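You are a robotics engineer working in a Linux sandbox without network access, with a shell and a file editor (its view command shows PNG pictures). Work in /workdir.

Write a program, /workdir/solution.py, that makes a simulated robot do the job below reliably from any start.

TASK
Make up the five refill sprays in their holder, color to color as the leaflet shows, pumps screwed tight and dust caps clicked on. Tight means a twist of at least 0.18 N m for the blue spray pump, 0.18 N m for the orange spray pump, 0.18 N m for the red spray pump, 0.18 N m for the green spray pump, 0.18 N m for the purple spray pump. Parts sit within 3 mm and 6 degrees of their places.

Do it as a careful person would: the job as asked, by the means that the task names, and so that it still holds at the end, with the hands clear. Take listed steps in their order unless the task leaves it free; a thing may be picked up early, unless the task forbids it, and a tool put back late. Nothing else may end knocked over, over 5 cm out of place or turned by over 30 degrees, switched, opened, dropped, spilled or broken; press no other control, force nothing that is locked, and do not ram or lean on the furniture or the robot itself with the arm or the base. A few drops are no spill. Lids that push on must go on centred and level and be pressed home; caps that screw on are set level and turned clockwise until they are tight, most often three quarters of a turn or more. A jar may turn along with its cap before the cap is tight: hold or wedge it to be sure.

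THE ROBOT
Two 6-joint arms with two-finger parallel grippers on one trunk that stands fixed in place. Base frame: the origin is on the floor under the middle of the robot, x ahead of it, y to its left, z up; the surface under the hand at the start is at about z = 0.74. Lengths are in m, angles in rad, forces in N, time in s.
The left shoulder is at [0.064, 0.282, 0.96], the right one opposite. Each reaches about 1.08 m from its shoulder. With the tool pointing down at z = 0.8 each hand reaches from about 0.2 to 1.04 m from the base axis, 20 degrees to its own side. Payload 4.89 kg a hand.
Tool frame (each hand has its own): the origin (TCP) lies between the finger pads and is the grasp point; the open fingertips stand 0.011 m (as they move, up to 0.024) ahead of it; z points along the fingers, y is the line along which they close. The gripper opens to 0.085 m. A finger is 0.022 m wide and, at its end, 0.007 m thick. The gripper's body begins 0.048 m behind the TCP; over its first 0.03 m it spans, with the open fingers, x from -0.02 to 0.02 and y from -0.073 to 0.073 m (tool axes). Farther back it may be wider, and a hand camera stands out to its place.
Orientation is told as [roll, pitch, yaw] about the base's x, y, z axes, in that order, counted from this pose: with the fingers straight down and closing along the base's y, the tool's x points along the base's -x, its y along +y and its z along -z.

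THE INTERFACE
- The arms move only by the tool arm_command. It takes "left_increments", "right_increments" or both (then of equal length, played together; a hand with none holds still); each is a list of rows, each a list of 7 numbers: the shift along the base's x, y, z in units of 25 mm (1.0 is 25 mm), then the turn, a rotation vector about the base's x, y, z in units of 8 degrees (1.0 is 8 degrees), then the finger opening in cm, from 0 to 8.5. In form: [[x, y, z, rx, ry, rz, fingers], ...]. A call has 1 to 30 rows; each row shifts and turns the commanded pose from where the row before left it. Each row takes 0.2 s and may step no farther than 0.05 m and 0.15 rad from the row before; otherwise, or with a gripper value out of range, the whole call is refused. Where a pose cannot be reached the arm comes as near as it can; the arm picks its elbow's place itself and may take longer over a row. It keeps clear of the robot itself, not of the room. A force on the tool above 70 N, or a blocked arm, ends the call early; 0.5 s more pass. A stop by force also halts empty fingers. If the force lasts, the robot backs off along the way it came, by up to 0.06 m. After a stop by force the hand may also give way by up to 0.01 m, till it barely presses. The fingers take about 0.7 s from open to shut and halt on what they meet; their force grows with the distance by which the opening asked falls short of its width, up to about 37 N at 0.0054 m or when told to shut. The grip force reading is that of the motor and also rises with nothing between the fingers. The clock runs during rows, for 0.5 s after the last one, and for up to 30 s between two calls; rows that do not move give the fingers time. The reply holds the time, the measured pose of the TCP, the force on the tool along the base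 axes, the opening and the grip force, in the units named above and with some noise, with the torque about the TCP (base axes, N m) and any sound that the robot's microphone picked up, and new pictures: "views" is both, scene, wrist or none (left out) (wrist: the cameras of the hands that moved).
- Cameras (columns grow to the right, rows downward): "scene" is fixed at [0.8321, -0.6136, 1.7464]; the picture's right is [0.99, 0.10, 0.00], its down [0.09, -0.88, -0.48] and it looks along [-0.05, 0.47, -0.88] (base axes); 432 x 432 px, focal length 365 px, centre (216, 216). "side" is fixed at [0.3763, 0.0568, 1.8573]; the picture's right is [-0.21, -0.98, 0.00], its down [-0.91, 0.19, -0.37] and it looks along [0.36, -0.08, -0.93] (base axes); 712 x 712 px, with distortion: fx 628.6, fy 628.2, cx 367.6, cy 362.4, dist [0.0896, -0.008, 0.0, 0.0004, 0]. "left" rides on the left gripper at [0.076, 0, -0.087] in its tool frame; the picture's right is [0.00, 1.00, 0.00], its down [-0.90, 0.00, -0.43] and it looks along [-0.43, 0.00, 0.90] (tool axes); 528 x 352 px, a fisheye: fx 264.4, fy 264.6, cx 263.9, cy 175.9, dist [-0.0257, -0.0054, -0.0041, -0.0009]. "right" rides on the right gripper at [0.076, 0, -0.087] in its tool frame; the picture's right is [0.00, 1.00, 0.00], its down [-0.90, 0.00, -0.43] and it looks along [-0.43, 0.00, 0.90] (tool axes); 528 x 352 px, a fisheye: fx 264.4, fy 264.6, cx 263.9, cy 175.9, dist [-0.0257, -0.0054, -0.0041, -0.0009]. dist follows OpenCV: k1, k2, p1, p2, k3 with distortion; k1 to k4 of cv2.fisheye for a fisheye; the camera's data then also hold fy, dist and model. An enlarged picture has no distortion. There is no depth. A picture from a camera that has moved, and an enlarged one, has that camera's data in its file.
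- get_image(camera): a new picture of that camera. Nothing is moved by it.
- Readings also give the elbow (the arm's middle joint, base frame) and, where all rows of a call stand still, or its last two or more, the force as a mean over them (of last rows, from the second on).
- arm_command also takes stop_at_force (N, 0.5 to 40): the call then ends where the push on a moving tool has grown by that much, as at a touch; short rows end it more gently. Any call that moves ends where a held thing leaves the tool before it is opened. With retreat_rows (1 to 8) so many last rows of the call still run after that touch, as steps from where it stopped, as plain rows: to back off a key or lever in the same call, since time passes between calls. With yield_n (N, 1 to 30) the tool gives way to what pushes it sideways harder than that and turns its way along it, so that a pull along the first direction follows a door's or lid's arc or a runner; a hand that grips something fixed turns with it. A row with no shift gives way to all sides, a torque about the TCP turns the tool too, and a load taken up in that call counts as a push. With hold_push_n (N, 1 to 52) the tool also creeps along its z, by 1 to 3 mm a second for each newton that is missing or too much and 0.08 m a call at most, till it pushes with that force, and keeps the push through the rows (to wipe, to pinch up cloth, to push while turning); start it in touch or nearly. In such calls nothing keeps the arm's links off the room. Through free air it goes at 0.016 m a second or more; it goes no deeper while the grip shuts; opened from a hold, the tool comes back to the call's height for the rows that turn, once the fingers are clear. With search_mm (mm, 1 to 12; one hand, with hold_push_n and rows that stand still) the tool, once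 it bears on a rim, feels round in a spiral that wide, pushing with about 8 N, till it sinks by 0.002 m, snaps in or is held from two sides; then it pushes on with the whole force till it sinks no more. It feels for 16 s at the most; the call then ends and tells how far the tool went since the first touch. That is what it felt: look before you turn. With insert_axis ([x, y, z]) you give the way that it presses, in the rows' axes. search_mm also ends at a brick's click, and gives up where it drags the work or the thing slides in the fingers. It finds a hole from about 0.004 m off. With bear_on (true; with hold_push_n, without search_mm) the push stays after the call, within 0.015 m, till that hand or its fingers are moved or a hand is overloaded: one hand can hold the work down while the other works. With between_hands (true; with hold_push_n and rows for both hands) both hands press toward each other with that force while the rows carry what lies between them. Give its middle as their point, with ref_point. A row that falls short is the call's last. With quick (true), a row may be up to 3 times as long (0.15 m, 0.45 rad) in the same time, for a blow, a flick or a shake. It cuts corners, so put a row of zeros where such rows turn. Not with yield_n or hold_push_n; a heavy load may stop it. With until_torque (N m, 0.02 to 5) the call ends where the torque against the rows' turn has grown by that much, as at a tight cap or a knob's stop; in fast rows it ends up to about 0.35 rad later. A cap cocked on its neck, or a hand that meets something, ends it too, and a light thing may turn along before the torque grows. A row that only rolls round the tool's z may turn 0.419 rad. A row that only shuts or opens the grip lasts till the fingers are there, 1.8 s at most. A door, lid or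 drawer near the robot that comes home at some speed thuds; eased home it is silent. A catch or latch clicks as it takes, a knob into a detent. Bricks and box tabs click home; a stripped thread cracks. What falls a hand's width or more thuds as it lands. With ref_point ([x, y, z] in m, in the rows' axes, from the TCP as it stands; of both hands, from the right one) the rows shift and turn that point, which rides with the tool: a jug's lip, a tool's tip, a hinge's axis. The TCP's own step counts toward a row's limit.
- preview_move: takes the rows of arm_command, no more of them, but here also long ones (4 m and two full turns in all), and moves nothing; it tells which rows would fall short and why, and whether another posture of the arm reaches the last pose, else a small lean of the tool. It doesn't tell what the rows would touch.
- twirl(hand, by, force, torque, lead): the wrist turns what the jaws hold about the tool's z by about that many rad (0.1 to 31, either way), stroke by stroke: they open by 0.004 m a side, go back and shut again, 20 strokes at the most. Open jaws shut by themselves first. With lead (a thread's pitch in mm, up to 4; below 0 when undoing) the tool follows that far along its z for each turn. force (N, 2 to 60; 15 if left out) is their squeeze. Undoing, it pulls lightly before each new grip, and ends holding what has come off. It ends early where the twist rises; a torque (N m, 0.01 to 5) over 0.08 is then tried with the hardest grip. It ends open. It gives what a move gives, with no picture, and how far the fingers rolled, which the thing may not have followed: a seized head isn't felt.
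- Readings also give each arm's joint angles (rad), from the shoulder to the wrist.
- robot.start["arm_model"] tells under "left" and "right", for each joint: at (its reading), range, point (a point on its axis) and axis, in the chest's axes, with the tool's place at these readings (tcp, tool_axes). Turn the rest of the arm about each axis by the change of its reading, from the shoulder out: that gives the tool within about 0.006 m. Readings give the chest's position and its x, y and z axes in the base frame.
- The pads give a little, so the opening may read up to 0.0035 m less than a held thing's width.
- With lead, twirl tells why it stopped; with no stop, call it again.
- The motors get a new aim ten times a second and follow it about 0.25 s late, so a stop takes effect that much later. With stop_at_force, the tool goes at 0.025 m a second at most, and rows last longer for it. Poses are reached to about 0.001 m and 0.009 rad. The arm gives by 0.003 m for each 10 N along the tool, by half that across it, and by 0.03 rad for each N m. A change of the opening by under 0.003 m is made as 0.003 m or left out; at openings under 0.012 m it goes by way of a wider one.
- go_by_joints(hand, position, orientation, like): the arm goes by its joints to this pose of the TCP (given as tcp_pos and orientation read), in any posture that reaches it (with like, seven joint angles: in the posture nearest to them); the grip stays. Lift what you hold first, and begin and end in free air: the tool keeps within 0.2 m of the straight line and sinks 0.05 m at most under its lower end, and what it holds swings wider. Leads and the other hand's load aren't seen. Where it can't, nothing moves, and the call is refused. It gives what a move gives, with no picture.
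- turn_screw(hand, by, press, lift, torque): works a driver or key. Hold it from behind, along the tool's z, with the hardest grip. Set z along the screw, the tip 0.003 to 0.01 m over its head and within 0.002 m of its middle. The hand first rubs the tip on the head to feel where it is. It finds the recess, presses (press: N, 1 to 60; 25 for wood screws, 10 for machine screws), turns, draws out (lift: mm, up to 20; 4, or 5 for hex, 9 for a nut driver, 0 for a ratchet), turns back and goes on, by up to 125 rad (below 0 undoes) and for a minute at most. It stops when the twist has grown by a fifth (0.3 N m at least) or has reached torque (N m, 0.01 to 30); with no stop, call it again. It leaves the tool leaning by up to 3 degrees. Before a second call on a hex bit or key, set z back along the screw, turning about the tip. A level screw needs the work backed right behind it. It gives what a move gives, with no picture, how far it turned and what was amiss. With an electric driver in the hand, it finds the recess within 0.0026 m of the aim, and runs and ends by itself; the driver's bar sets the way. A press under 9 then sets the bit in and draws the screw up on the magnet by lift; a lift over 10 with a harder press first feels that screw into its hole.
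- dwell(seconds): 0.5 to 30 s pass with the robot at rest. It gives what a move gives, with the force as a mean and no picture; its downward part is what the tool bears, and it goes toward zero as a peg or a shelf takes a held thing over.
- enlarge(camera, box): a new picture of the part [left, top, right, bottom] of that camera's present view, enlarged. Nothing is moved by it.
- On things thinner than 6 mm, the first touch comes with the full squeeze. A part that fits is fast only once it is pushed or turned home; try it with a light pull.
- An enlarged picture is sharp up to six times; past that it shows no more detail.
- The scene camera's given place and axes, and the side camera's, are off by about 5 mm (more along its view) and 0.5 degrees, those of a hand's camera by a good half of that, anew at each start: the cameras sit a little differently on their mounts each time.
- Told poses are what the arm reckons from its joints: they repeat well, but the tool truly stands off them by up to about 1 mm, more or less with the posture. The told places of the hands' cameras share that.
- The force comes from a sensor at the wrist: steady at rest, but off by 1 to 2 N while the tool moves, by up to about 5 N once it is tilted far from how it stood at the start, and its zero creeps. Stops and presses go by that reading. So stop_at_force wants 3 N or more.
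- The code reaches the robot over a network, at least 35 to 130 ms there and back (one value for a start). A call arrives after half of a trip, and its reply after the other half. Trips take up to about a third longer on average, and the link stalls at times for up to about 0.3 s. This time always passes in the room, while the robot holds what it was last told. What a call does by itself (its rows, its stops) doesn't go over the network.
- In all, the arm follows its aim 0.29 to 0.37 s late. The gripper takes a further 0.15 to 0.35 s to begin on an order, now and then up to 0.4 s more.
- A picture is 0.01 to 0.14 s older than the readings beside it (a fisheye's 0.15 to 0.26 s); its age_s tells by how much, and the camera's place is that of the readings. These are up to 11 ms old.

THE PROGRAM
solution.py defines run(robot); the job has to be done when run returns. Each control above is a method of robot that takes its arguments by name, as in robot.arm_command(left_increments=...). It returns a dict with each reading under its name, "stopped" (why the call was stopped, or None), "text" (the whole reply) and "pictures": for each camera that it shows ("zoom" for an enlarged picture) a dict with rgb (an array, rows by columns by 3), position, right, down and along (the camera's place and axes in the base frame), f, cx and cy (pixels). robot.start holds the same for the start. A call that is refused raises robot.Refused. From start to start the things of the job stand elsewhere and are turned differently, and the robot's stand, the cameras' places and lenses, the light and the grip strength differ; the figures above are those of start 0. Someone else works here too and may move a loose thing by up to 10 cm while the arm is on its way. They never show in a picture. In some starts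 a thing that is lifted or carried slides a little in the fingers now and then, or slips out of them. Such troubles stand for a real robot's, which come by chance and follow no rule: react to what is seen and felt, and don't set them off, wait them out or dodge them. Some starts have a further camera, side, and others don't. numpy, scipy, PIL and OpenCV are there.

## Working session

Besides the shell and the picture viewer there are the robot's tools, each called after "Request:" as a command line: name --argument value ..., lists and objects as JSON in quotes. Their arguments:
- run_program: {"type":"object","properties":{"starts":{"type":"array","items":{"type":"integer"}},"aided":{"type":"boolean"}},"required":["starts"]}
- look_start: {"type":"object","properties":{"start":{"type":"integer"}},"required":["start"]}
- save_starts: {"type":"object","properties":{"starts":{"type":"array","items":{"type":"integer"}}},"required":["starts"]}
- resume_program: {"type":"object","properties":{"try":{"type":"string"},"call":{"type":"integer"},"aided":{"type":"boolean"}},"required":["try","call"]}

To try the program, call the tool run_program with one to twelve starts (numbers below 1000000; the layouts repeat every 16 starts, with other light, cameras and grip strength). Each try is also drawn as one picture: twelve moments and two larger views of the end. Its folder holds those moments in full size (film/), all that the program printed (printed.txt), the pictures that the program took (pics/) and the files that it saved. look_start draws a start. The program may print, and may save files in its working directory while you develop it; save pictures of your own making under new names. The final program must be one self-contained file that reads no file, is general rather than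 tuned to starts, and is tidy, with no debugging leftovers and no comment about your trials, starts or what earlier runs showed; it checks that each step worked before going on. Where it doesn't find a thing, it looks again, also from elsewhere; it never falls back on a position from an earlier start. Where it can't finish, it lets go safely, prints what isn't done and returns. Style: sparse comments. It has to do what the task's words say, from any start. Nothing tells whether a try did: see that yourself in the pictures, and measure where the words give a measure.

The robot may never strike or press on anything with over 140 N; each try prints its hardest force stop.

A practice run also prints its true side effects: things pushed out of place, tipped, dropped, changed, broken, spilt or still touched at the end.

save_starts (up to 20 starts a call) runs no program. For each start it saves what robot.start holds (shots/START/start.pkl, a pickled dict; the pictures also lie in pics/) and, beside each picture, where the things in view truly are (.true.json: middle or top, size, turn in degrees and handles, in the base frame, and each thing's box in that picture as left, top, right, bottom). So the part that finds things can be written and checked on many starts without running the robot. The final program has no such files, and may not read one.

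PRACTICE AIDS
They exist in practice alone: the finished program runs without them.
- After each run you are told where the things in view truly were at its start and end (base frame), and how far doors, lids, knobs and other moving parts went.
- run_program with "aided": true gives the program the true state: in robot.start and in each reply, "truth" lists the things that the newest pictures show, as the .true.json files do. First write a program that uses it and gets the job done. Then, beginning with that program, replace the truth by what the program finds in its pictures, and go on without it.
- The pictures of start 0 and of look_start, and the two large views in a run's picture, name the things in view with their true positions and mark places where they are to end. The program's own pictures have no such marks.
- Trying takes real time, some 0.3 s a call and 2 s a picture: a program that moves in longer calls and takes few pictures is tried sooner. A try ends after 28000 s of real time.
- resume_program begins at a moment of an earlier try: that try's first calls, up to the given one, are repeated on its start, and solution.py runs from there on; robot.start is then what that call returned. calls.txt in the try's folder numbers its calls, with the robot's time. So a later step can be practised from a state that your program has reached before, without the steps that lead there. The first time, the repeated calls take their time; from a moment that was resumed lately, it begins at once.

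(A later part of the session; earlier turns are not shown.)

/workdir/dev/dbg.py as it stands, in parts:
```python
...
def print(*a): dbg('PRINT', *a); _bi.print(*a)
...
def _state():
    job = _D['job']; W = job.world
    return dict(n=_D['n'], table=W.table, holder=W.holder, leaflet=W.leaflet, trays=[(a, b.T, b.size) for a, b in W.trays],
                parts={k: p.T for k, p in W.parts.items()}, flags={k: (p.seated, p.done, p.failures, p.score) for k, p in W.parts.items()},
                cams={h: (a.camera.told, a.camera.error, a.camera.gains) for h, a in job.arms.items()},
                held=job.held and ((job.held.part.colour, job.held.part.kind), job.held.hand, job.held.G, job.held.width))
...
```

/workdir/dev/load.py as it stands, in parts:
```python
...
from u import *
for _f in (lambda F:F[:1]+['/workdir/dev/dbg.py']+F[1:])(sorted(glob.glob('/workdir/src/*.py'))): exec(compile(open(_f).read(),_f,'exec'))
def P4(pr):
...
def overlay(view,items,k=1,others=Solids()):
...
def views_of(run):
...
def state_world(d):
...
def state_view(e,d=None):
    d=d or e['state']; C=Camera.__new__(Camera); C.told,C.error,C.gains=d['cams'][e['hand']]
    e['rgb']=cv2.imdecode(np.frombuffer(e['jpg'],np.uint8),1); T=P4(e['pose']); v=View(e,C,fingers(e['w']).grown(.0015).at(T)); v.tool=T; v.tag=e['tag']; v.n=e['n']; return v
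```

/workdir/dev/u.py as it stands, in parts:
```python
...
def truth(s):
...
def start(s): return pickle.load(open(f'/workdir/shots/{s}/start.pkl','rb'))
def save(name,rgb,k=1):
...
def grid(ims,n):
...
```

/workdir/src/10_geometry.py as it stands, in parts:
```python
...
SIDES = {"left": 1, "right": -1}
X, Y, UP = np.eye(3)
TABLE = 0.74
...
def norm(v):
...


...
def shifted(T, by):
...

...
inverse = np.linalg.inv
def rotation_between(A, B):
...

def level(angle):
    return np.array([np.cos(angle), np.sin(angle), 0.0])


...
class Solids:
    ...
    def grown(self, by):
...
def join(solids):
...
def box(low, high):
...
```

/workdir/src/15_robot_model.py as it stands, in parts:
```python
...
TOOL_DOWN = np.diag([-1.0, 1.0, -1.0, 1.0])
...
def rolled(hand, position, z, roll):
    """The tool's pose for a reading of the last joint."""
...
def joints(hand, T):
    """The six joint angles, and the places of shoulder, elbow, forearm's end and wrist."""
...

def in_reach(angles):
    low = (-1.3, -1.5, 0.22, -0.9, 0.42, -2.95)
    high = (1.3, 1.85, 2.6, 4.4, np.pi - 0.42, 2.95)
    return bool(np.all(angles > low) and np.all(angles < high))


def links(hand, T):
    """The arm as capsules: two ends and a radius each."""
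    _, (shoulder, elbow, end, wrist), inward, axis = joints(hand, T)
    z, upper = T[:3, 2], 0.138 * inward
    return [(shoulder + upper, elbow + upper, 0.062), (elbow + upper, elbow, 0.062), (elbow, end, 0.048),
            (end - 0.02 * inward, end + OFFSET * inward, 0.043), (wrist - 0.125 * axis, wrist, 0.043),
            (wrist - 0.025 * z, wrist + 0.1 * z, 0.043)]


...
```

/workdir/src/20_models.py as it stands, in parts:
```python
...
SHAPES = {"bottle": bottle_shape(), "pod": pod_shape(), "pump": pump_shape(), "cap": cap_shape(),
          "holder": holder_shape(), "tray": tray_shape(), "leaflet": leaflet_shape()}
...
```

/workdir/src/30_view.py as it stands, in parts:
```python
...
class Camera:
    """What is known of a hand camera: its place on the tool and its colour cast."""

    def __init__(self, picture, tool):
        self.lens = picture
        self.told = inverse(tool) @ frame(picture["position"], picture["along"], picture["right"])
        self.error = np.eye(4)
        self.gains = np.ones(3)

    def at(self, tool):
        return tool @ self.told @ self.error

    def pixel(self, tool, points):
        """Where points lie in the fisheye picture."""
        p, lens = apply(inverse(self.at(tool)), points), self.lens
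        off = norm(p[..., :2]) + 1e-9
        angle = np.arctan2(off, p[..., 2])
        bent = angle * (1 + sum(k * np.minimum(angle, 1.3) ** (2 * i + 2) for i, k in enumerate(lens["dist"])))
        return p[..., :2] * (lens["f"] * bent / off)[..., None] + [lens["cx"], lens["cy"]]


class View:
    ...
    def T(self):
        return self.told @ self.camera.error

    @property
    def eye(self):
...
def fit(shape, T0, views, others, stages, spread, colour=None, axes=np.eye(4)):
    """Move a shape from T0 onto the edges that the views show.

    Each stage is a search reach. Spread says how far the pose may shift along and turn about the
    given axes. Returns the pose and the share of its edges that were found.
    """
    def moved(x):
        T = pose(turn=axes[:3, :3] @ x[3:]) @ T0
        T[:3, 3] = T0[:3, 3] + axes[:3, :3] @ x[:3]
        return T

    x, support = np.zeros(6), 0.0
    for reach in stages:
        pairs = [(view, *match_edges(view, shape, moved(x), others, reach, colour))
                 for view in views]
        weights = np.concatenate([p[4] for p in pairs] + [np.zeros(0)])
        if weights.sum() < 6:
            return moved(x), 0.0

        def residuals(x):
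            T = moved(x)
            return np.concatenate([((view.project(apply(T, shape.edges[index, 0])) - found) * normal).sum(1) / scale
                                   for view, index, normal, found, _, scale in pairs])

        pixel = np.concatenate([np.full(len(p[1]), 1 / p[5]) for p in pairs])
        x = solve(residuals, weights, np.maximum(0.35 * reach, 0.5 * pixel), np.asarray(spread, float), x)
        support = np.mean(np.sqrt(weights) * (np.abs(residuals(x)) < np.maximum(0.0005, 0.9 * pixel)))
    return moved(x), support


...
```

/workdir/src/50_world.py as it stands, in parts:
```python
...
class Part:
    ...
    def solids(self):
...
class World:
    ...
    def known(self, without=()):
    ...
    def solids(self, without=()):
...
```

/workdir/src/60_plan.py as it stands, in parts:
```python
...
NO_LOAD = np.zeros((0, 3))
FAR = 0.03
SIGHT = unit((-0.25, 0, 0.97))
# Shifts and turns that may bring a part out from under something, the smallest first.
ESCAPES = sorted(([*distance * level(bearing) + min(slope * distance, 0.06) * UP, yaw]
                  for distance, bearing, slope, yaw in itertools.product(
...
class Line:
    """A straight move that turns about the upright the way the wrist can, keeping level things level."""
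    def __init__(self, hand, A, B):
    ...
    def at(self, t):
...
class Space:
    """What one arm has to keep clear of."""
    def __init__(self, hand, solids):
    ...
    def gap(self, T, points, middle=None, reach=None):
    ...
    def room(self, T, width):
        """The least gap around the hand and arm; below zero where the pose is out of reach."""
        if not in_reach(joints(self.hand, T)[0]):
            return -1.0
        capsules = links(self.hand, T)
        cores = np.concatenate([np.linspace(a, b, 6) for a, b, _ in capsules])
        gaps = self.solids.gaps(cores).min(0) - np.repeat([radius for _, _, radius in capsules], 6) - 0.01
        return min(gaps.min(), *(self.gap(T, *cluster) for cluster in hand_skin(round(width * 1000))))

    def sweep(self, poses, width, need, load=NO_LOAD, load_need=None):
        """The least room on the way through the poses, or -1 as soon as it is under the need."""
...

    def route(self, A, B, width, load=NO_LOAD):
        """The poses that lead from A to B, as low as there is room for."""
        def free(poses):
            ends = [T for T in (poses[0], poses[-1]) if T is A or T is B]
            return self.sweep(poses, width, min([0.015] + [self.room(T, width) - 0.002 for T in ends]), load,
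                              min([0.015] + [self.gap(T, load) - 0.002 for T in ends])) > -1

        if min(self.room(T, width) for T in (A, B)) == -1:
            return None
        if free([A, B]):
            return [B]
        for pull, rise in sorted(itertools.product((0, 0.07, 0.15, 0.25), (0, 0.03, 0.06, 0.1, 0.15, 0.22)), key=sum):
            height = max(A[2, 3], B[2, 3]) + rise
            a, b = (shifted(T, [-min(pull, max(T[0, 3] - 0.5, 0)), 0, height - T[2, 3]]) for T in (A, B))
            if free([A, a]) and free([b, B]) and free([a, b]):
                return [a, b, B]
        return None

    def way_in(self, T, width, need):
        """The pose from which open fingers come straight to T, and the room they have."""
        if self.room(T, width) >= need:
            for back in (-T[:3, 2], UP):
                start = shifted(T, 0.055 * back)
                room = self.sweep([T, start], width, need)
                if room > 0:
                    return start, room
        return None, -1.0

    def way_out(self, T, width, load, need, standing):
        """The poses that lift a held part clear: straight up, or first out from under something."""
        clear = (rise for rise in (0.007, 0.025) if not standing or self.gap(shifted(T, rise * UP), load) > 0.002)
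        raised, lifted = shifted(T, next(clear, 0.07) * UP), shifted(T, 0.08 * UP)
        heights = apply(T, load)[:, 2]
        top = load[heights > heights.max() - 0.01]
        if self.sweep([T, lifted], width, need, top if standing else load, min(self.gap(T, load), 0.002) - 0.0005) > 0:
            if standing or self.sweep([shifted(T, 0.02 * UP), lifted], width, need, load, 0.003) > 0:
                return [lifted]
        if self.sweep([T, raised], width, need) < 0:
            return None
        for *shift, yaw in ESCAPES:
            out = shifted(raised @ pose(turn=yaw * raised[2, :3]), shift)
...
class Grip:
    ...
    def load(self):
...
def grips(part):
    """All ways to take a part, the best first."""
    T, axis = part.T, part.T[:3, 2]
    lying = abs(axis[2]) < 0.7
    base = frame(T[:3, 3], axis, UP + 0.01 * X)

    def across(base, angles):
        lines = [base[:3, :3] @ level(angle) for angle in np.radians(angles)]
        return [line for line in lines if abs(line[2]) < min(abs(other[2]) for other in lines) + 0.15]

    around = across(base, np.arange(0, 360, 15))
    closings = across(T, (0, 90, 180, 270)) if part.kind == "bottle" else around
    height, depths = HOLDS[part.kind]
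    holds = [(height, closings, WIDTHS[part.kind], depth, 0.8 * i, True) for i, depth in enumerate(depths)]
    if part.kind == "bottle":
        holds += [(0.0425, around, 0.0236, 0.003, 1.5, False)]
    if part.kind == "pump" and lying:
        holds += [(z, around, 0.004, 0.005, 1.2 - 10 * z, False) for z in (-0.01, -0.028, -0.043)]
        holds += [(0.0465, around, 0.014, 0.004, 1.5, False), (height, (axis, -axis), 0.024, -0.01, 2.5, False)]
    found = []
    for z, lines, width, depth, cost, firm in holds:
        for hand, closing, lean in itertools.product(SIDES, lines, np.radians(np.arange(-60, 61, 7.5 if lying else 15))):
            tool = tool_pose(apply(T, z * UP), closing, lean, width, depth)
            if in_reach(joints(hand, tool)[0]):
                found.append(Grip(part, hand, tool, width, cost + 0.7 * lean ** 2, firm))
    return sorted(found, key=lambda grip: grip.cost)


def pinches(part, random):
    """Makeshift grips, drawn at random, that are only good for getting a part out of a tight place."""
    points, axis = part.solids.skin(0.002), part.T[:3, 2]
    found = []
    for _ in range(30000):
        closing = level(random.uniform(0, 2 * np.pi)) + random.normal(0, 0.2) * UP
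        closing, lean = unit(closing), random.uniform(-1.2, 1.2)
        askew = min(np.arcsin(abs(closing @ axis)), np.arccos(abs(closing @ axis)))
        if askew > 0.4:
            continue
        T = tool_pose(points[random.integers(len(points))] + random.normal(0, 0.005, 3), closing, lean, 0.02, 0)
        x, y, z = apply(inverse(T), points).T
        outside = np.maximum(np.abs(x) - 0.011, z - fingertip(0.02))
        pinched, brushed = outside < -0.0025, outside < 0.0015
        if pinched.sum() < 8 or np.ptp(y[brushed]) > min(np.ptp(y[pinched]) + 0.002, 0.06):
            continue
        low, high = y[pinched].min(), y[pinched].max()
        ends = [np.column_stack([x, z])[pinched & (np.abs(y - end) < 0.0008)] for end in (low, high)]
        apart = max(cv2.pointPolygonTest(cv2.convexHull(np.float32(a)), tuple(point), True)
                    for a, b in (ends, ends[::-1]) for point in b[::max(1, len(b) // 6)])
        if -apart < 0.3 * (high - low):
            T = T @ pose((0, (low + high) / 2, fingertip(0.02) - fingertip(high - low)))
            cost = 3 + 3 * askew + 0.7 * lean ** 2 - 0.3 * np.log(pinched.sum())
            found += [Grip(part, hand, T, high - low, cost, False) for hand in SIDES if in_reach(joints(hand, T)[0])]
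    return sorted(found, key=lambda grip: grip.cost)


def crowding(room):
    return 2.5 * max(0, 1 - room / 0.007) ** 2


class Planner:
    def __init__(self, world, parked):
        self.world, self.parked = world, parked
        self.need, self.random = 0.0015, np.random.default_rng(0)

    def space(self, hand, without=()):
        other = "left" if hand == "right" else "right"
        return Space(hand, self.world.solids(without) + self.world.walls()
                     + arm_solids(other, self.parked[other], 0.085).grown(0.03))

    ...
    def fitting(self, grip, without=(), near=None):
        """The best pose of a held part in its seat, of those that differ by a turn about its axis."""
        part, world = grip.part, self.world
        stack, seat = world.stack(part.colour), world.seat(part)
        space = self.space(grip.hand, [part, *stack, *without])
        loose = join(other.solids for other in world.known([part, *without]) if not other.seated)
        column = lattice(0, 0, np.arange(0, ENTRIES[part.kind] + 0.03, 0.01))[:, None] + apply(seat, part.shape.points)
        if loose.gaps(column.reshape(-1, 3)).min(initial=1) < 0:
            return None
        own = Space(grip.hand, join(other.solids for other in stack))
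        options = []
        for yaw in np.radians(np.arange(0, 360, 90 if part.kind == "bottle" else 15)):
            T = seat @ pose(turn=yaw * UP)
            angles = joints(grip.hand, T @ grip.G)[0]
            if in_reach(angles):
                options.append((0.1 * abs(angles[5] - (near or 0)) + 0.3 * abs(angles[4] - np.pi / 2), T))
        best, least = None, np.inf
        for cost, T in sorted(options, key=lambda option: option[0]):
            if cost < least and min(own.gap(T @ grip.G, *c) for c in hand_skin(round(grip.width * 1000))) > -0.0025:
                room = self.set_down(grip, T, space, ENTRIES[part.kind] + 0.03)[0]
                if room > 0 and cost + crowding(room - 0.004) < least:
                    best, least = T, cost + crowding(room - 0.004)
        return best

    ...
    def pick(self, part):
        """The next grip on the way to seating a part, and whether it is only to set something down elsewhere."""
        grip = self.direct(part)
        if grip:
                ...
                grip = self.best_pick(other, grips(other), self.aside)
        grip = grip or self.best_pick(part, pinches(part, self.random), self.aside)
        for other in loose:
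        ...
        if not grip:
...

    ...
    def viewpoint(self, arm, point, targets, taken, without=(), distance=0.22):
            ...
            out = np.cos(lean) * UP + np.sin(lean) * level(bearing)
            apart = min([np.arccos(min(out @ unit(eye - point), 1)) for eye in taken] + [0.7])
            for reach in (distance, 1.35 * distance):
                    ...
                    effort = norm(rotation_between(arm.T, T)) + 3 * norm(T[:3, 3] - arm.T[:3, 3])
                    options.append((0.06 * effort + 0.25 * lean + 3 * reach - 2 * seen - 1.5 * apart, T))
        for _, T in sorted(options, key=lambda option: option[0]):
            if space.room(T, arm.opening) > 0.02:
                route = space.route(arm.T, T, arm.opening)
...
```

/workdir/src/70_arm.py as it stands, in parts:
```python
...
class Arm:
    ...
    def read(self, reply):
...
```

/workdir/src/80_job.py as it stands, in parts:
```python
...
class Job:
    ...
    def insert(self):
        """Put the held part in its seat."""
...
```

```bash
cd /workdir && grep -E "^(59[23]|61[67]|639|640|66[3-7]|674) " runs/014_start1/moves.txt | sed -E 's/the commanded pose[^"]*"/"/; s/the force on the tool changed by as much as was asked//' | cut -c1-520; tail -3 runs/014_start1/calls.txt; python - <<'E'
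import sys; sys.path.insert(0,'dev')
from u import *
st=start(0); 
for j in st['arm_model']['left']['joints'] if 'joints' in st['arm_model']['left'] else []: print(j)
print(st['arm_model']['left'].keys())
E
```

```text
592 1560.5 l [0.7507, 0.1953, 0.8965] [0.005, -0.005, -0.236] F [0.9, 0.0, 1.9] M [0.03, 0.12, -0.03] w 0.0269 q6 -0.106 {'stop_at_force': 5, 'call': 'arm_command'} {'stopped': "stopped in row 14 (left hand): ; ", 'stopped in row 14 (left hand)': "the force on the tool changed by as much as was asked; the commanded pose now lies on the row's line, as far along as the tool got"}
593 1563.6 l [0.751, 0.1954, 0.8953] [0.005, -0.005, -0.238] F [0.8, 0.1, 1.7] M [0.02, 0.09, -0.01] w 0.0269 q6 -0.106 {'stop_at_force': 16, 'call': 'arm_command'} {'stopped': "stopped in row 13 (left hand): ; ", 'heard': 'snap', 'stopped in row 13 (left hand)': "the force on the tool changed by as much as was asked; the commanded pose now lies on the row's line, as far along as the tool got"}
616 1602.2 l [0.7491, 0.1282, 0.8958] [0.001, -0.019, -0.213] F [1.2, 0.1, 2.0] M [0.0, 0.1, -0.03] w 0.0265 q6 0.007 {'stop_at_force': 5, 'call': 'arm_command'} {'stopped': "stopped in row 14 (left hand): ; ", 'stopped in row 14 (left hand)': "the force on the tool changed by as much as was asked; the commanded pose now lies on the row's line, as far along as the tool got"}
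617 1605.3 l [0.7493, 0.1279, 0.8947] [0.0, -0.016, -0.213] F [0.7, 0.2, 2.3] M [0.01, 0.24, -0.02] w 0.0265 q6 0.007 {'stop_at_force': 16, 'call': 'arm_command'} {'stopped': "stopped in row 13 (left hand): ; ", 'heard': 'snap', 'stopped in row 13 (left hand)': "the force on the tool changed by as much as was asked; the commanded pose now lies on the row's line, as far along as the tool got"}
639 1643.9 r [0.7497, -0.0087, 0.8959] [0.004, -0.002, 0.407] F [1.6, -0.4, 1.5] M [0.03, 0.23, 0.08] w 0.0265 q6 -0.038 {'stop_at_force': 5, 'call': 'arm_command'} {'stopped': "stopped in row 15 (right hand): ; ", 'stopped in row 15 (right hand)': "the force on the tool changed by as much as was asked; the commanded pose now lies on the row's line, as far along as the tool got"}
640 1647.1 r [0.7499, -0.008, 0.8946] [0.004, -0.002, 0.407] F [1.6, -0.5, 1.8] M [0.02, 0.21, 0.08] w 0.0265 q6 -0.037 {'stop_at_force': 16, 'call': 'arm_command'} {'stopped': "stopped in row 13 (right hand): ; ", 'heard': 'snap', 'stopped in row 13 (right hand)': "the force on the tool changed by as much as was asked; the commanded pose now lies on the row's line, as far along as the tool got"}
663 1693.7 l [0.7512, -0.0751, 0.9208] [0.0, 0.0, -0.482] F [1.4, -0.1, 0.1] M [0.03, 0.19, -0.01] w 0.0269 q6 -0.017 {'call': 'arm_command'} {}
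664 1696.2 l [0.7515, -0.0758, 0.9032] [0.0, 0.0, -0.482] F [0.8, 0.2, 0.1] M [-0.06, 0.11, 0.0] w 0.0269 q6 -0.017 {'stop_at_force': 5, 'call': 'arm_command'} {'stopped': "stopped in row 10 (left hand): ; ", 'stopped in row 10 (left hand)': "the force on the tool changed by as much as was asked; the commanded pose now lies on the row's line, as far along as the tool got"}
665 1714.1 l [0.7509, -0.0757, 0.8987] [-0.004, -0.002, -0.466] F [0.5, -0.7, 5.9] M [0.06, 0.14, -0.01] w 0.0269 q6 -0.003 {'hold_push_n': 6, 'search_mm': 4, 'insert_axis': [0, 0, -1], 'call': 'arm_command'} {'the left tool went since the first touch': [-0.0001, 0.0001, 0.0]}
666 1715.4 l [0.7508, -0.0751, 0.8979] [-0.006, -0.005, -0.482] F [1.3, -0.7, -0.5] M [0.0, 0.17, -0.01] w 0.0269 q6 -0.019 {'stop_at_force': 5, 'call': 'arm_command'} {'stopped': "stopped in row 3 (left hand): ; ", 'heard': 'snap', 'stopped in row 3 (left hand)': "the force on the tool changed by as much as was asked; the commanded pose now lies on the row's line, as far along as the tool got"}
667 1718.5 l [0.7512, -0.0757, 0.8979] [0.002, -0.005, -0.482] F [1.2, -0.6, 1.1] M [-0.08, 0.13, -0.02] w 0.0269 q6 -0.017 {'stop_at_force': 16, 'call': 'arm_command'} {'stopped': "stopped in row 13 (left hand): ; ", 'stopped in row 13 (left hand)': "the force on the tool changed by as much as was asked; the commanded pose now lies on the row's line, as far along as the tool got"}
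674 1733.8 l [0.7518, -0.075, 0.913] [0.0, -0.005, -0.464] F [0.4, 0.1, 2.0] M [0.05, 0.07, -0.02] w 0.0 q6 -0.002 {'stop_at_force': 20, 'call': 'arm_command'} {'stopped': "stopped in row 23 (left hand): ; ", 'stopped in row 23 (left hand)': "the force on the tool changed by as much as was asked; the commanded pose now lies on the row's line, as far along as the tool got"}
889 2203.7 s arm_command
890 2203.8 s enlarge
891 2205.2 s arm_command
dict_keys(['at', 'range', 'point', 'axis', 'slides', 'tcp', 'tool_axes'])
```

```bash
cd /workdir && cat dev/u.py; export OMP_NUM_THREADS=1 OPENBLAS_NUM_THREADS=1; cat > dev/show.py <<'E'
from load import *
run=sys.argv[1]; ns=eval(sys.argv[2]); size=int(sys.argv[3]) if len(sys.argv)>3 else 420; ov=len(sys.argv)<=4
ims=[]
for e in views_of(run):
    if e['n'] in ns:
        v=state_view(e); W=state_world(e['state']); k=size/v.size[0]
        items=[(p.shape,p.T) for p in W.known()] if ov else []
        if e['state']['held'] and ov:
            key,h,G,w=e['state']['held']; items=[(p.shape,p.T) for p in W.known([W.parts[key]])]+[(W.parts[key].shape,v.tool@inverse(G))]
        im=overlay(v,items,k); cv2.putText(im,'%d %s'%(e['n'],e['tag']),(4,14),0,.45,(255,255,255),1); ims.append(im)
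save(grid(ims,max(1,1300//size)))
E
python dev/show.py 014_start1 "[657,659,670,677,679,681]" 420 x
```

```text
import json, pickle, numpy as np, cv2, glob, os
from PIL import Image
def truth(s):
    out={}
    for c in ['scene','side','left','right']:
        f=f'/workdir/shots/{s}/pics/000_{c}.true.json'
        if os.path.exists(f):
            for t in json.load(open(f))['things']: out[t['name']]=t
    return out
def start(s): return pickle.load(open(f'/workdir/shots/{s}/start.pkl','rb'))
def save(name,rgb,k=1):
    if k!=1: rgb=cv2.resize(rgb,None,fx=k,fy=k,interpolation=cv2.INTER_CUBIC)
    Image.fromarray(np.ascontiguousarray(rgb)).save('/workdir/v/'+name+'.png')
def grid(ims,n):
    h=max(i.shape[0] for i in ims); w=max(i.shape[1] for i in ims)
    r=(len(ims)+n-1)//n
    o=np.zeros((r*h,n*w,3),np.uint8)
    for k,i in enumerate(ims): o[k//n*h:k//n*h+i.shape[0],k%n*w:k%n*w+i.shape[1]]=i
    return o
def ld(f): return np.array(Image.open(f).convert('RGB'))
def surv(s):
    return pickle.load(open('/workdir/runs/%s_start%d/log.pkl'%('004' if s<12 else '005',s),'rb'))
def proj(c,P):
    d=np.asarray(P,float)-c['position']; x,y,z=d@c['right'],d@c['down'],d@c['along']
    return np.stack([c['cx']+c['f']*x/z,c['cy']+c['f']*y/z],-1)
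def ortho(c,o,ex,ey,n,m,res):
    i,j=np.meshgrid(np.arange(m)-m/2,np.arange(n)-n/2)
    P=np.array(o)+res*(i[...,None]*np.array(ex)+j[...,None]*np.array(ey))
    u=(proj(c,P)-.5).astype(np.float32)
    return cv2.remap(c['rgb'],u[...,0],u[...,1],cv2.INTER_LINEAR)
def ruled(im,res,step=.01):
    im=im.copy(); n,m=im.shape[:2]
    for k in range(-100,101):
        x=int(round(m/2+k*step/res)); y=int(round(n/2+k*step/res))
        L=14 if k%5==0 else 6
        if 0<=x<m:
            im[:L,x]=(255,255,0); im[-L:,x]=(255,255,0)
            if k%5==0: cv2.putText(im,'%d'%round(k*step*1000),(x-10,26),0,.4,(255,255,0))
        if 0<=y<n:
            im[y,:L]=(255,255,0); im[y,-L:]=(255,255,0)
            if k%5==0: cv2.putText(im,'%d'%round(k*step*1000),(16,y+4),0,.4,(255,255,0))
    return imTraceback (most recent call last):
  File "/workdir/dev/show.py", line 11, in <module>
    save(grid(ims,max(1,1300//size)))
    ~~~~^^^^^^^^^^^^^^^^^^^^^^^^^^^^^
TypeError: save() missing 1 required positional argument: 'rgb'
```

```bash
cd /workdir && export OMP_NUM_THREADS=1 OPENBLAS_NUM_THREADS=1; sed -i 's/^save(grid/save("a",grid/' dev/show.py; python dev/show.py 014_start1 "[657,659,670,677,679,681]" 420 x; python -c "
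import sys; sys.path.insert(0,'dev')
from u import *
print(start(0)['arm_model']['left']['range'])"
```

```text
[[-2.96706, 2.96706], [-1.65806, 1.95477], [0.0, 0.0], [0.03491, 2.86234], [-1.15192, 4.76475], [-2.96706, 2.96706], [-3.05433, 3.05433]]
```

View /workdir/v/a.png

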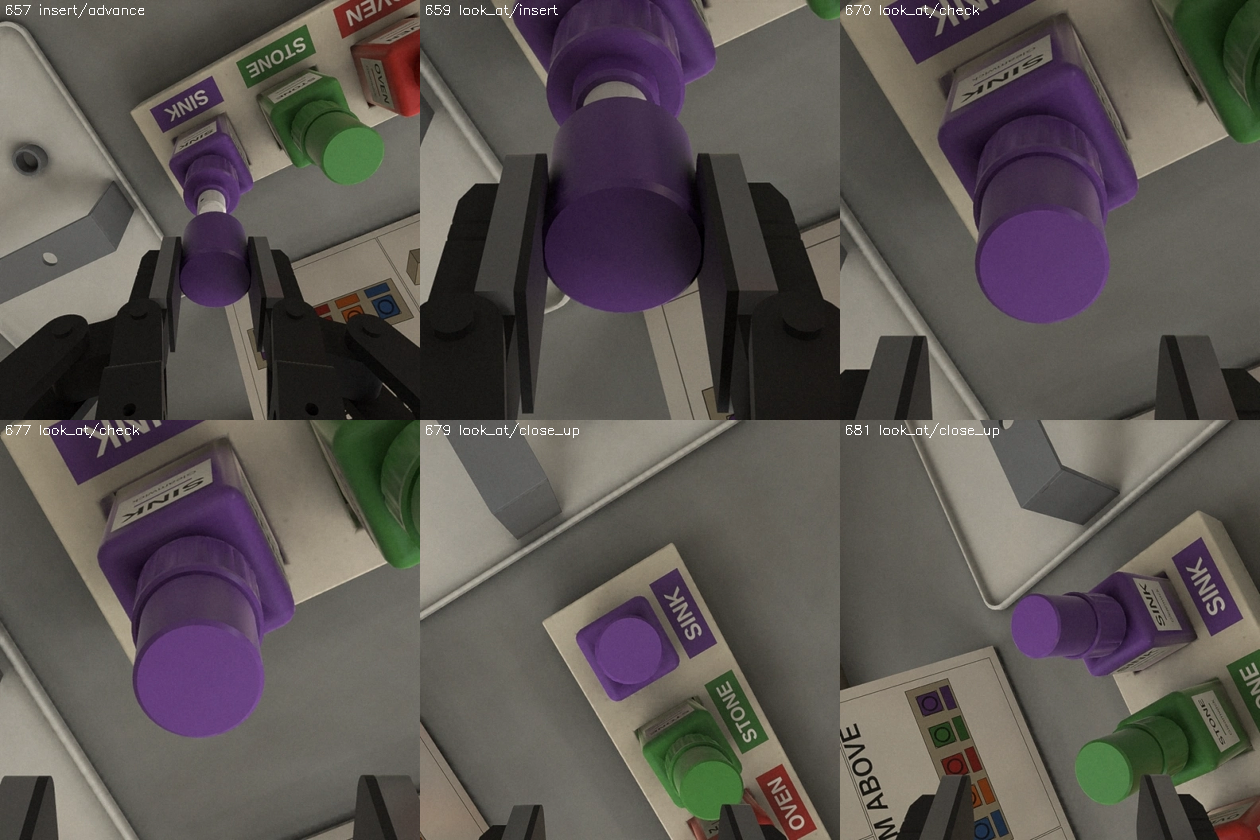

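```bash
cd /workdir && export OMP_NUM_THREADS=1 OPENBLAS_NUM_THREADS=1; cat > dev/t1.py <<'E'
from load import *
E={e['n']:e for e in views_of('014_start1')}
W=state_world(E[681]['state']); V=[state_view(E[n]) for n in (679,681)]
print('holder',W.holder[:3,3])
T,s=fit(SHAPES['holder'],W.holder,V,join(p.solids for p in W.known()),(.005,.003,.002,.001,.0007),(.003,.003,.003,.001,.001,.02)); print(T[:3,3],s)
for c in ('purple','green'):
  for k in ('bottle','pump','cap'):
    p=W.parts[c,k]
    T,s=fit(p.shape,p.T,V,W.solids([p]).grown(-.0005),(.003,.002,.001,.0007),(.003,.003,.003,.05,.05,.05)); print(p,p.T[:3,3],T[:3,3],round(s,2))
E
python dev/t1.py
```

```text
holder [0.7424 0.0606 0.7813]
[0.7426 0.0604 0.7817] 0.9210647087731118
purple bottle [ 0.7509 -0.0747  0.7986] [ 0.7511 -0.0749  0.8002] 0.91
purple pump [ 0.7506 -0.0751  0.8291] [ 0.7519 -0.0754  0.8292] 0.7
purple cap [ 0.7514 -0.0745  0.8751] [ 0.751  -0.0746  0.8762] 0.7
green bottle [ 0.7501 -0.0076  0.8002] [ 0.7505 -0.0075  0.8   ] 0.83
green pump [ 0.7498 -0.0077  0.8302] [ 0.7504 -0.0071  0.8306] 0.74
green cap [ 0.7502 -0.0074  0.8754] [ 0.7503 -0.0073  0.876 ] 0.88
```

```bash
cd /workdir && python - <<'E'
def sub(p,a,b,n=1):
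    s=open(p).read(); assert a in s,(p,a); open(p,'w').write(s.replace(a,b) if n==0 else s.replace(a,b,n))
def between(p,a,b,new):
    s=open(p).read(); i=s.index(a); j=s.index(b,i); open(p,'w').write(s[:i]+new+s[j:])
R='src/15_robot_model.py'
between(R,'def in_reach','def links','''def in_reach(hand, T, margin=0.1):
    """Whether each joint keeps this far from the end of its useful range."""
    angles = joints(hand, T)[0]
    low = (-1.4, -1.6, 0.12, -1.0, 0.32, -3.04)
    high = (1.4, 1.95, 2.7, 4.5, np.pi - 0.32, 3.04)
    return bool(np.all(angles - margin > low) and np.all(angles + margin < high))


''')
V='src/30_view.py'
sub(V,'''    """What is known of a hand camera: its place on the tool and its colour cast."""''','''    """What is known of a hand camera: its place on the tool, its arm's bias and its colour cast."""''')
sub(V,'''        self.error = np.eye(4)
        self.gains''','''        self.error, self.bias = np.eye(4), np.zeros(3)
        self.gains''')
sub(V,"        return self.told @ self.camera.error\n","        return shifted(self.told @ self.camera.error, -self.camera.bias)\n")
sub(V,'''    given axes. Returns the pose and the share of its edges that were found.''','''    given axes. Returns the pose and the share of its visible edges that were found.''')
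P='src/60_plan.py'
sub(P,"        if not in_reach(joints(self.hand, T)[0]):\n","        if not in_reach(self.hand, T, 0.03):\n")
sub(P,"if in_reach(joints(hand, tool)[0]):","if in_reach(hand, tool):")
sub(P,"for hand in SIDES if in_reach(joints(hand, T)[0])]","for hand in SIDES if in_reach(hand, T)]")
sub(P,"            if in_reach(angles):\n","            if in_reach(grip.hand, T @ grip.G):\n")
sub(P,"            if space.room(T, arm.opening) > 0.02:","            if in_reach(arm.hand, T, 0.2) and space.room(T, arm.opening) > 0.02:")
between(P,'    def route(self','    def way_in','''    def route(self, A, B, width, load=NO_LOAD):
        """The poses that lead from A to B: well over all loose things if need be, else by some detour."""
        def free(a, b, space=self):
            ends = [T for T in (a, b) if T is A or T is B]
            return space.sweep([a, b], width, min([0.015] + [self.room(T, width) - 0.002 for T in ends]), load,
                               min([0.015] + [self.gap(T, load) - 0.002 for T in ends])) > -1

        if self.room(B, width) == -1:
            return None
        if self.room(A, width) == -1:
            eased = [T for T in (Line(self.hand, A, PARKED[self.hand]).at(t) for t in (0.03, 0.1, 0.3)) if in_reach(self.hand, T)]
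            rest = eased and self.route(eased[0], B, width, load)
            return eased[:1] + rest if rest else None
        high = Space(self.hand, self.solids + box((0.3, -2, 0), (2, 2, TABLE + 0.095)))
        if free(A, B, self if norm((B - A)[:2, 3]) < 0.06 else high):
            return [B]
        for pull, rise in sorted(itertools.product((0, 0.07, 0.15, 0.25), (0, 0.03, 0.06, 0.1, 0.15, 0.22)), key=sum):
            height = max(A[2, 3], B[2, 3]) + rise
            a, b = (shifted(T, [-min(pull, max(T[0, 3] - 0.5, 0)), 0, height - T[2, 3]]) for T in (A, B))
            if free(A, a) and free(b, B) and free(a, b, high):
                return [a, b, B]
        return self.detour(A, B, free)

    def detour(self, A, B, free):
        """Grow random paths from both ends till two of them meet."""
        trees = [[[A]], [[B]]]
        for turn in range(400):
            side = turn % 2
            path = trees[side][RANDOM.integers(len(trees[side]))]
            place = RANDOM.uniform((0.35, -0.3, 0.9), (0.85, 0.3, 1.15)) + 0.2 * SIDES[self.hand] * Y
            line = Line(self.hand, path[-1], rolled(self.hand, place, -UP, RANDOM.uniform(-2, 2)))
            T = shifted(line.at(RANDOM.uniform() ** 3), RANDOM.normal((-0.01, 0, 0.02), 0.02))
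            if in_reach(self.hand, T) and free(path[-1], T):
                trees[side].append(path + [T])
                for other in sorted(trees[1 - side], key=lambda other: apart(other[-1], T))[:2]:
                    if free(other[-1], T):
                        out, back = (other, path + [T]) if side else (path + [T], other)
                        return out[1:] + back[::-1]
        return None

''')
sub(P,'''FAR = 0.03
''','''FAR = 0.03
RANDOM = np.random.default_rng(0)
PARKED = {"left": shifted(TOOL_DOWN, (0.38, 0.45, 1.12)), "right": shifted(TOOL_DOWN, (0.38, -0.29, 1.12))}
''')
sub(P,'''    def __init__(self, world, parked):
        self.world, self.parked = world, parked
        self.need, self.random = 0.0015, np.random.default_rng(0)
''','''    def __init__(self, world):
        self.world, self.need = world, 0.0015
''')
sub(P,"self.parked[other]","PARKED[other]")
sub(P,"def pinches(part, random):","def pinches(part):")
sub(P,"pinches(part, self.random)","pinches(part)")
s=open(P).read(); i=s.index('def pinches'); j=s.index('def crowding'); s=s[:i]+s[i:j].replace('random.','RANDOM.').replace("        apart = max(","        overlap = max(").replace("if -apart <","if -overlap <")+s[j:]
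s=s.replace("            apart = min([np.arccos","            fresh = min([np.arccos").replace("- 1.5 * apart, T))","- 1.5 * fresh, T))")
open(P,'w').write(s)
sub(P,"(0.0465, around, 0.014, 0.004, 1.5, False)","(0.046, around, 0.019, 0.004, 1.5, False)")
G='src/10_geometry.py'
sub(G,"def level(angle):",'''def apart(A, B, lever=0.15):
    """The distance between two poses, a turn counting by this lever."""
    return norm((B - A)[:3, 3]) + lever * norm(rotation_between(A, B))


def level(angle):''')
E
grep -n "random" src/*.py; python - <<'E'
import sys; sys.path.insert(0,'/workdir/dev')
from u import *
import os
print(sorted(int(d) for d in os.listdir('/workdir/shots')))
for s in sorted(int(d) for d in os.listdir('/workdir/shots')):
    t=truth(s); print(s,t['bottle holder'].get('middle'),end='; ')
E
```

```text
src/60_plan.py:7:RANDOM = np.random.default_rng(0)
src/60_plan.py:109:        """Grow random paths from both ends till two of them meet."""
src/60_plan.py:222:    """Makeshift grips, drawn at random, that are only good for getting a part out of a tight place."""
src/80_job.py:128:        views = self.survey(np.random.default_rng(part.failures).uniform(-0.03, 0.03, 3))
[0, 1, 2, 3, 4, 5, 6, 7, 8, 9, 10, 11, 12, 13, 14, 15]
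0 None; 1 None; 2 None; 3 None; 4 None; 5 None; 6 None; 7 None; 8 None; 9 None; 10 None; 11 None; 12 None; 13 None; 14 None; 15 None; 
```

```bash
cd /workdir && python - <<'E'
import sys; sys.path.insert(0,'/workdir/dev')
from u import *
for s in range(16):
    t=truth(s); h=t['bottle holder']; 
    if s==0: print(h)
    print(s,[v for k,v in h.items() if 'midd' in k or 'turn' in k],start(s)['chest position'],end='\n')
E
cat runs/014_start4/printed.txt | head -5; python - <<'E'
import json
t=json.load(open('/workdir/shots/1/pics/000_scene.true.json')); print(t.keys(), [x['name'] for x in t['things']])
E
```

```text
{'name': 'bottle holder', 'centre': [0.732, -0.065, 0.76], 'size': [0.35, 0.09, 0.04], 'yaw': 55.0, 'tilt': 0, 'foot_top_z': [0.74, 0.78], 'box': [304, 121, 444, 257]}
0 [] [0.0001, -0.0, 0.96]
1 [] [-0.0, -0.0, 0.9599]
2 [] [0.0001, -0.0002, 0.9599]
3 [] [0.0, -0.0, 0.9599]
4 [] [-0.0, 0.0001, 0.9601]
5 [] [0.0001, 0.0, 0.9599]
6 [] [-0.0002, 0.0002, 0.9601]
7 [] [-0.0, 0.0001, 0.96]
8 [] [0.0001, 0.0001, 0.96]
9 [] [0.0001, -0.0001, 0.9598]
10 [] [0.0001, 0.0001, 0.96]
11 [] [-0.0, -0.0001, 0.9601]
12 [] [-0.0, -0.0001, 0.96]
13 [] [-0.0002, 0.0001, 0.9603]
14 [] [0.0001, -0.0001, 0.9601]
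15 [] [0.0002, 0.0001, 0.96]
the left arm did not arrive: stopped in row 7 (left hand): the held thing left the tool; the commanded pose is now the measured one
the green bottle has slipped out of the fingers
the green bottle has slipped out of the fingers
Not done: green bottle, purple bottle, blue pod, orange pod, red pod, green pod, purple pod, blue pump, orange pump, red pump, green pump, purple pump, blue cap, orange cap, red cap, green cap, purple cap
dict_keys(['time_s', 'things']) ['bottle holder', 'blue refill bottle', 'blue refill pod', 'orange refill bottle', 'orange refill pod', 'red refill bottle', 'red refill pod', 'green refill bottle', 'green refill pod', 'purple refill bottle', 'purple refill pod', 'blue spray pump', 'blue dust cap', 'orange spray pump', 'orange dust cap', 'red spray pump']
```

```bash
cd /workdir && cat > dev/ed.py <<'E'
def sub(p,a,b,n=1):
    p='/workdir/src/'+p if '/' not in p else p
    s=open(p).read(); assert a in s,(p,a); open(p,'w').write(s.replace(a,b) if n==0 else s.replace(a,b,n))
def between(p,a,b,new):
    p='/workdir/src/'+p if '/' not in p else p
    s=open(p).read(); i=s.index(a); j=s.index(b,i) if b else len(s); open(p,'w').write(s[:i]+new+s[j:])
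GE,RM,MO,VI,RO,WO,PL,AR,JO='10_geometry.py 15_robot_model.py 20_models.py 30_view.py 40_room.py 50_world.py 60_plan.py 70_arm.py 80_job.py'.split()
E
export OMP_NUM_THREADS=1 OPENBLAS_NUM_THREADS=1; python dev/show.py 014_start2 "[343,344,554,556,558,533,528,526]" 325 2>&1 | tail -3
```

```text
    return shifted(self.told @ self.camera.error, -self.camera.bias)
                                                   ^^^^^^^^^^^^^^^^
AttributeError: 'Camera' object has no attribute 'bias'
```

```bash
cd /workdir && export OMP_NUM_THREADS=1 OPENBLAS_NUM_THREADS=1; sed -i "s/C.told,C.error,C.gains=d\['cams'\]\[e\['hand'\]\]/C.told,C.error,C.gains,C.bias=(*d['cams'][e['hand']],np.zeros(3))[:4]/" dev/load.py; sed -i "s/a.camera.error, a.camera.gains)/a.camera.error, a.camera.gains, a.camera.bias.copy())/" dev/dbg.py; python dev/show.py 014_start2 "[343,344,554,556,558,530,528,526]" 325 2>&1 | tail -3
```

```text
(no output)
```

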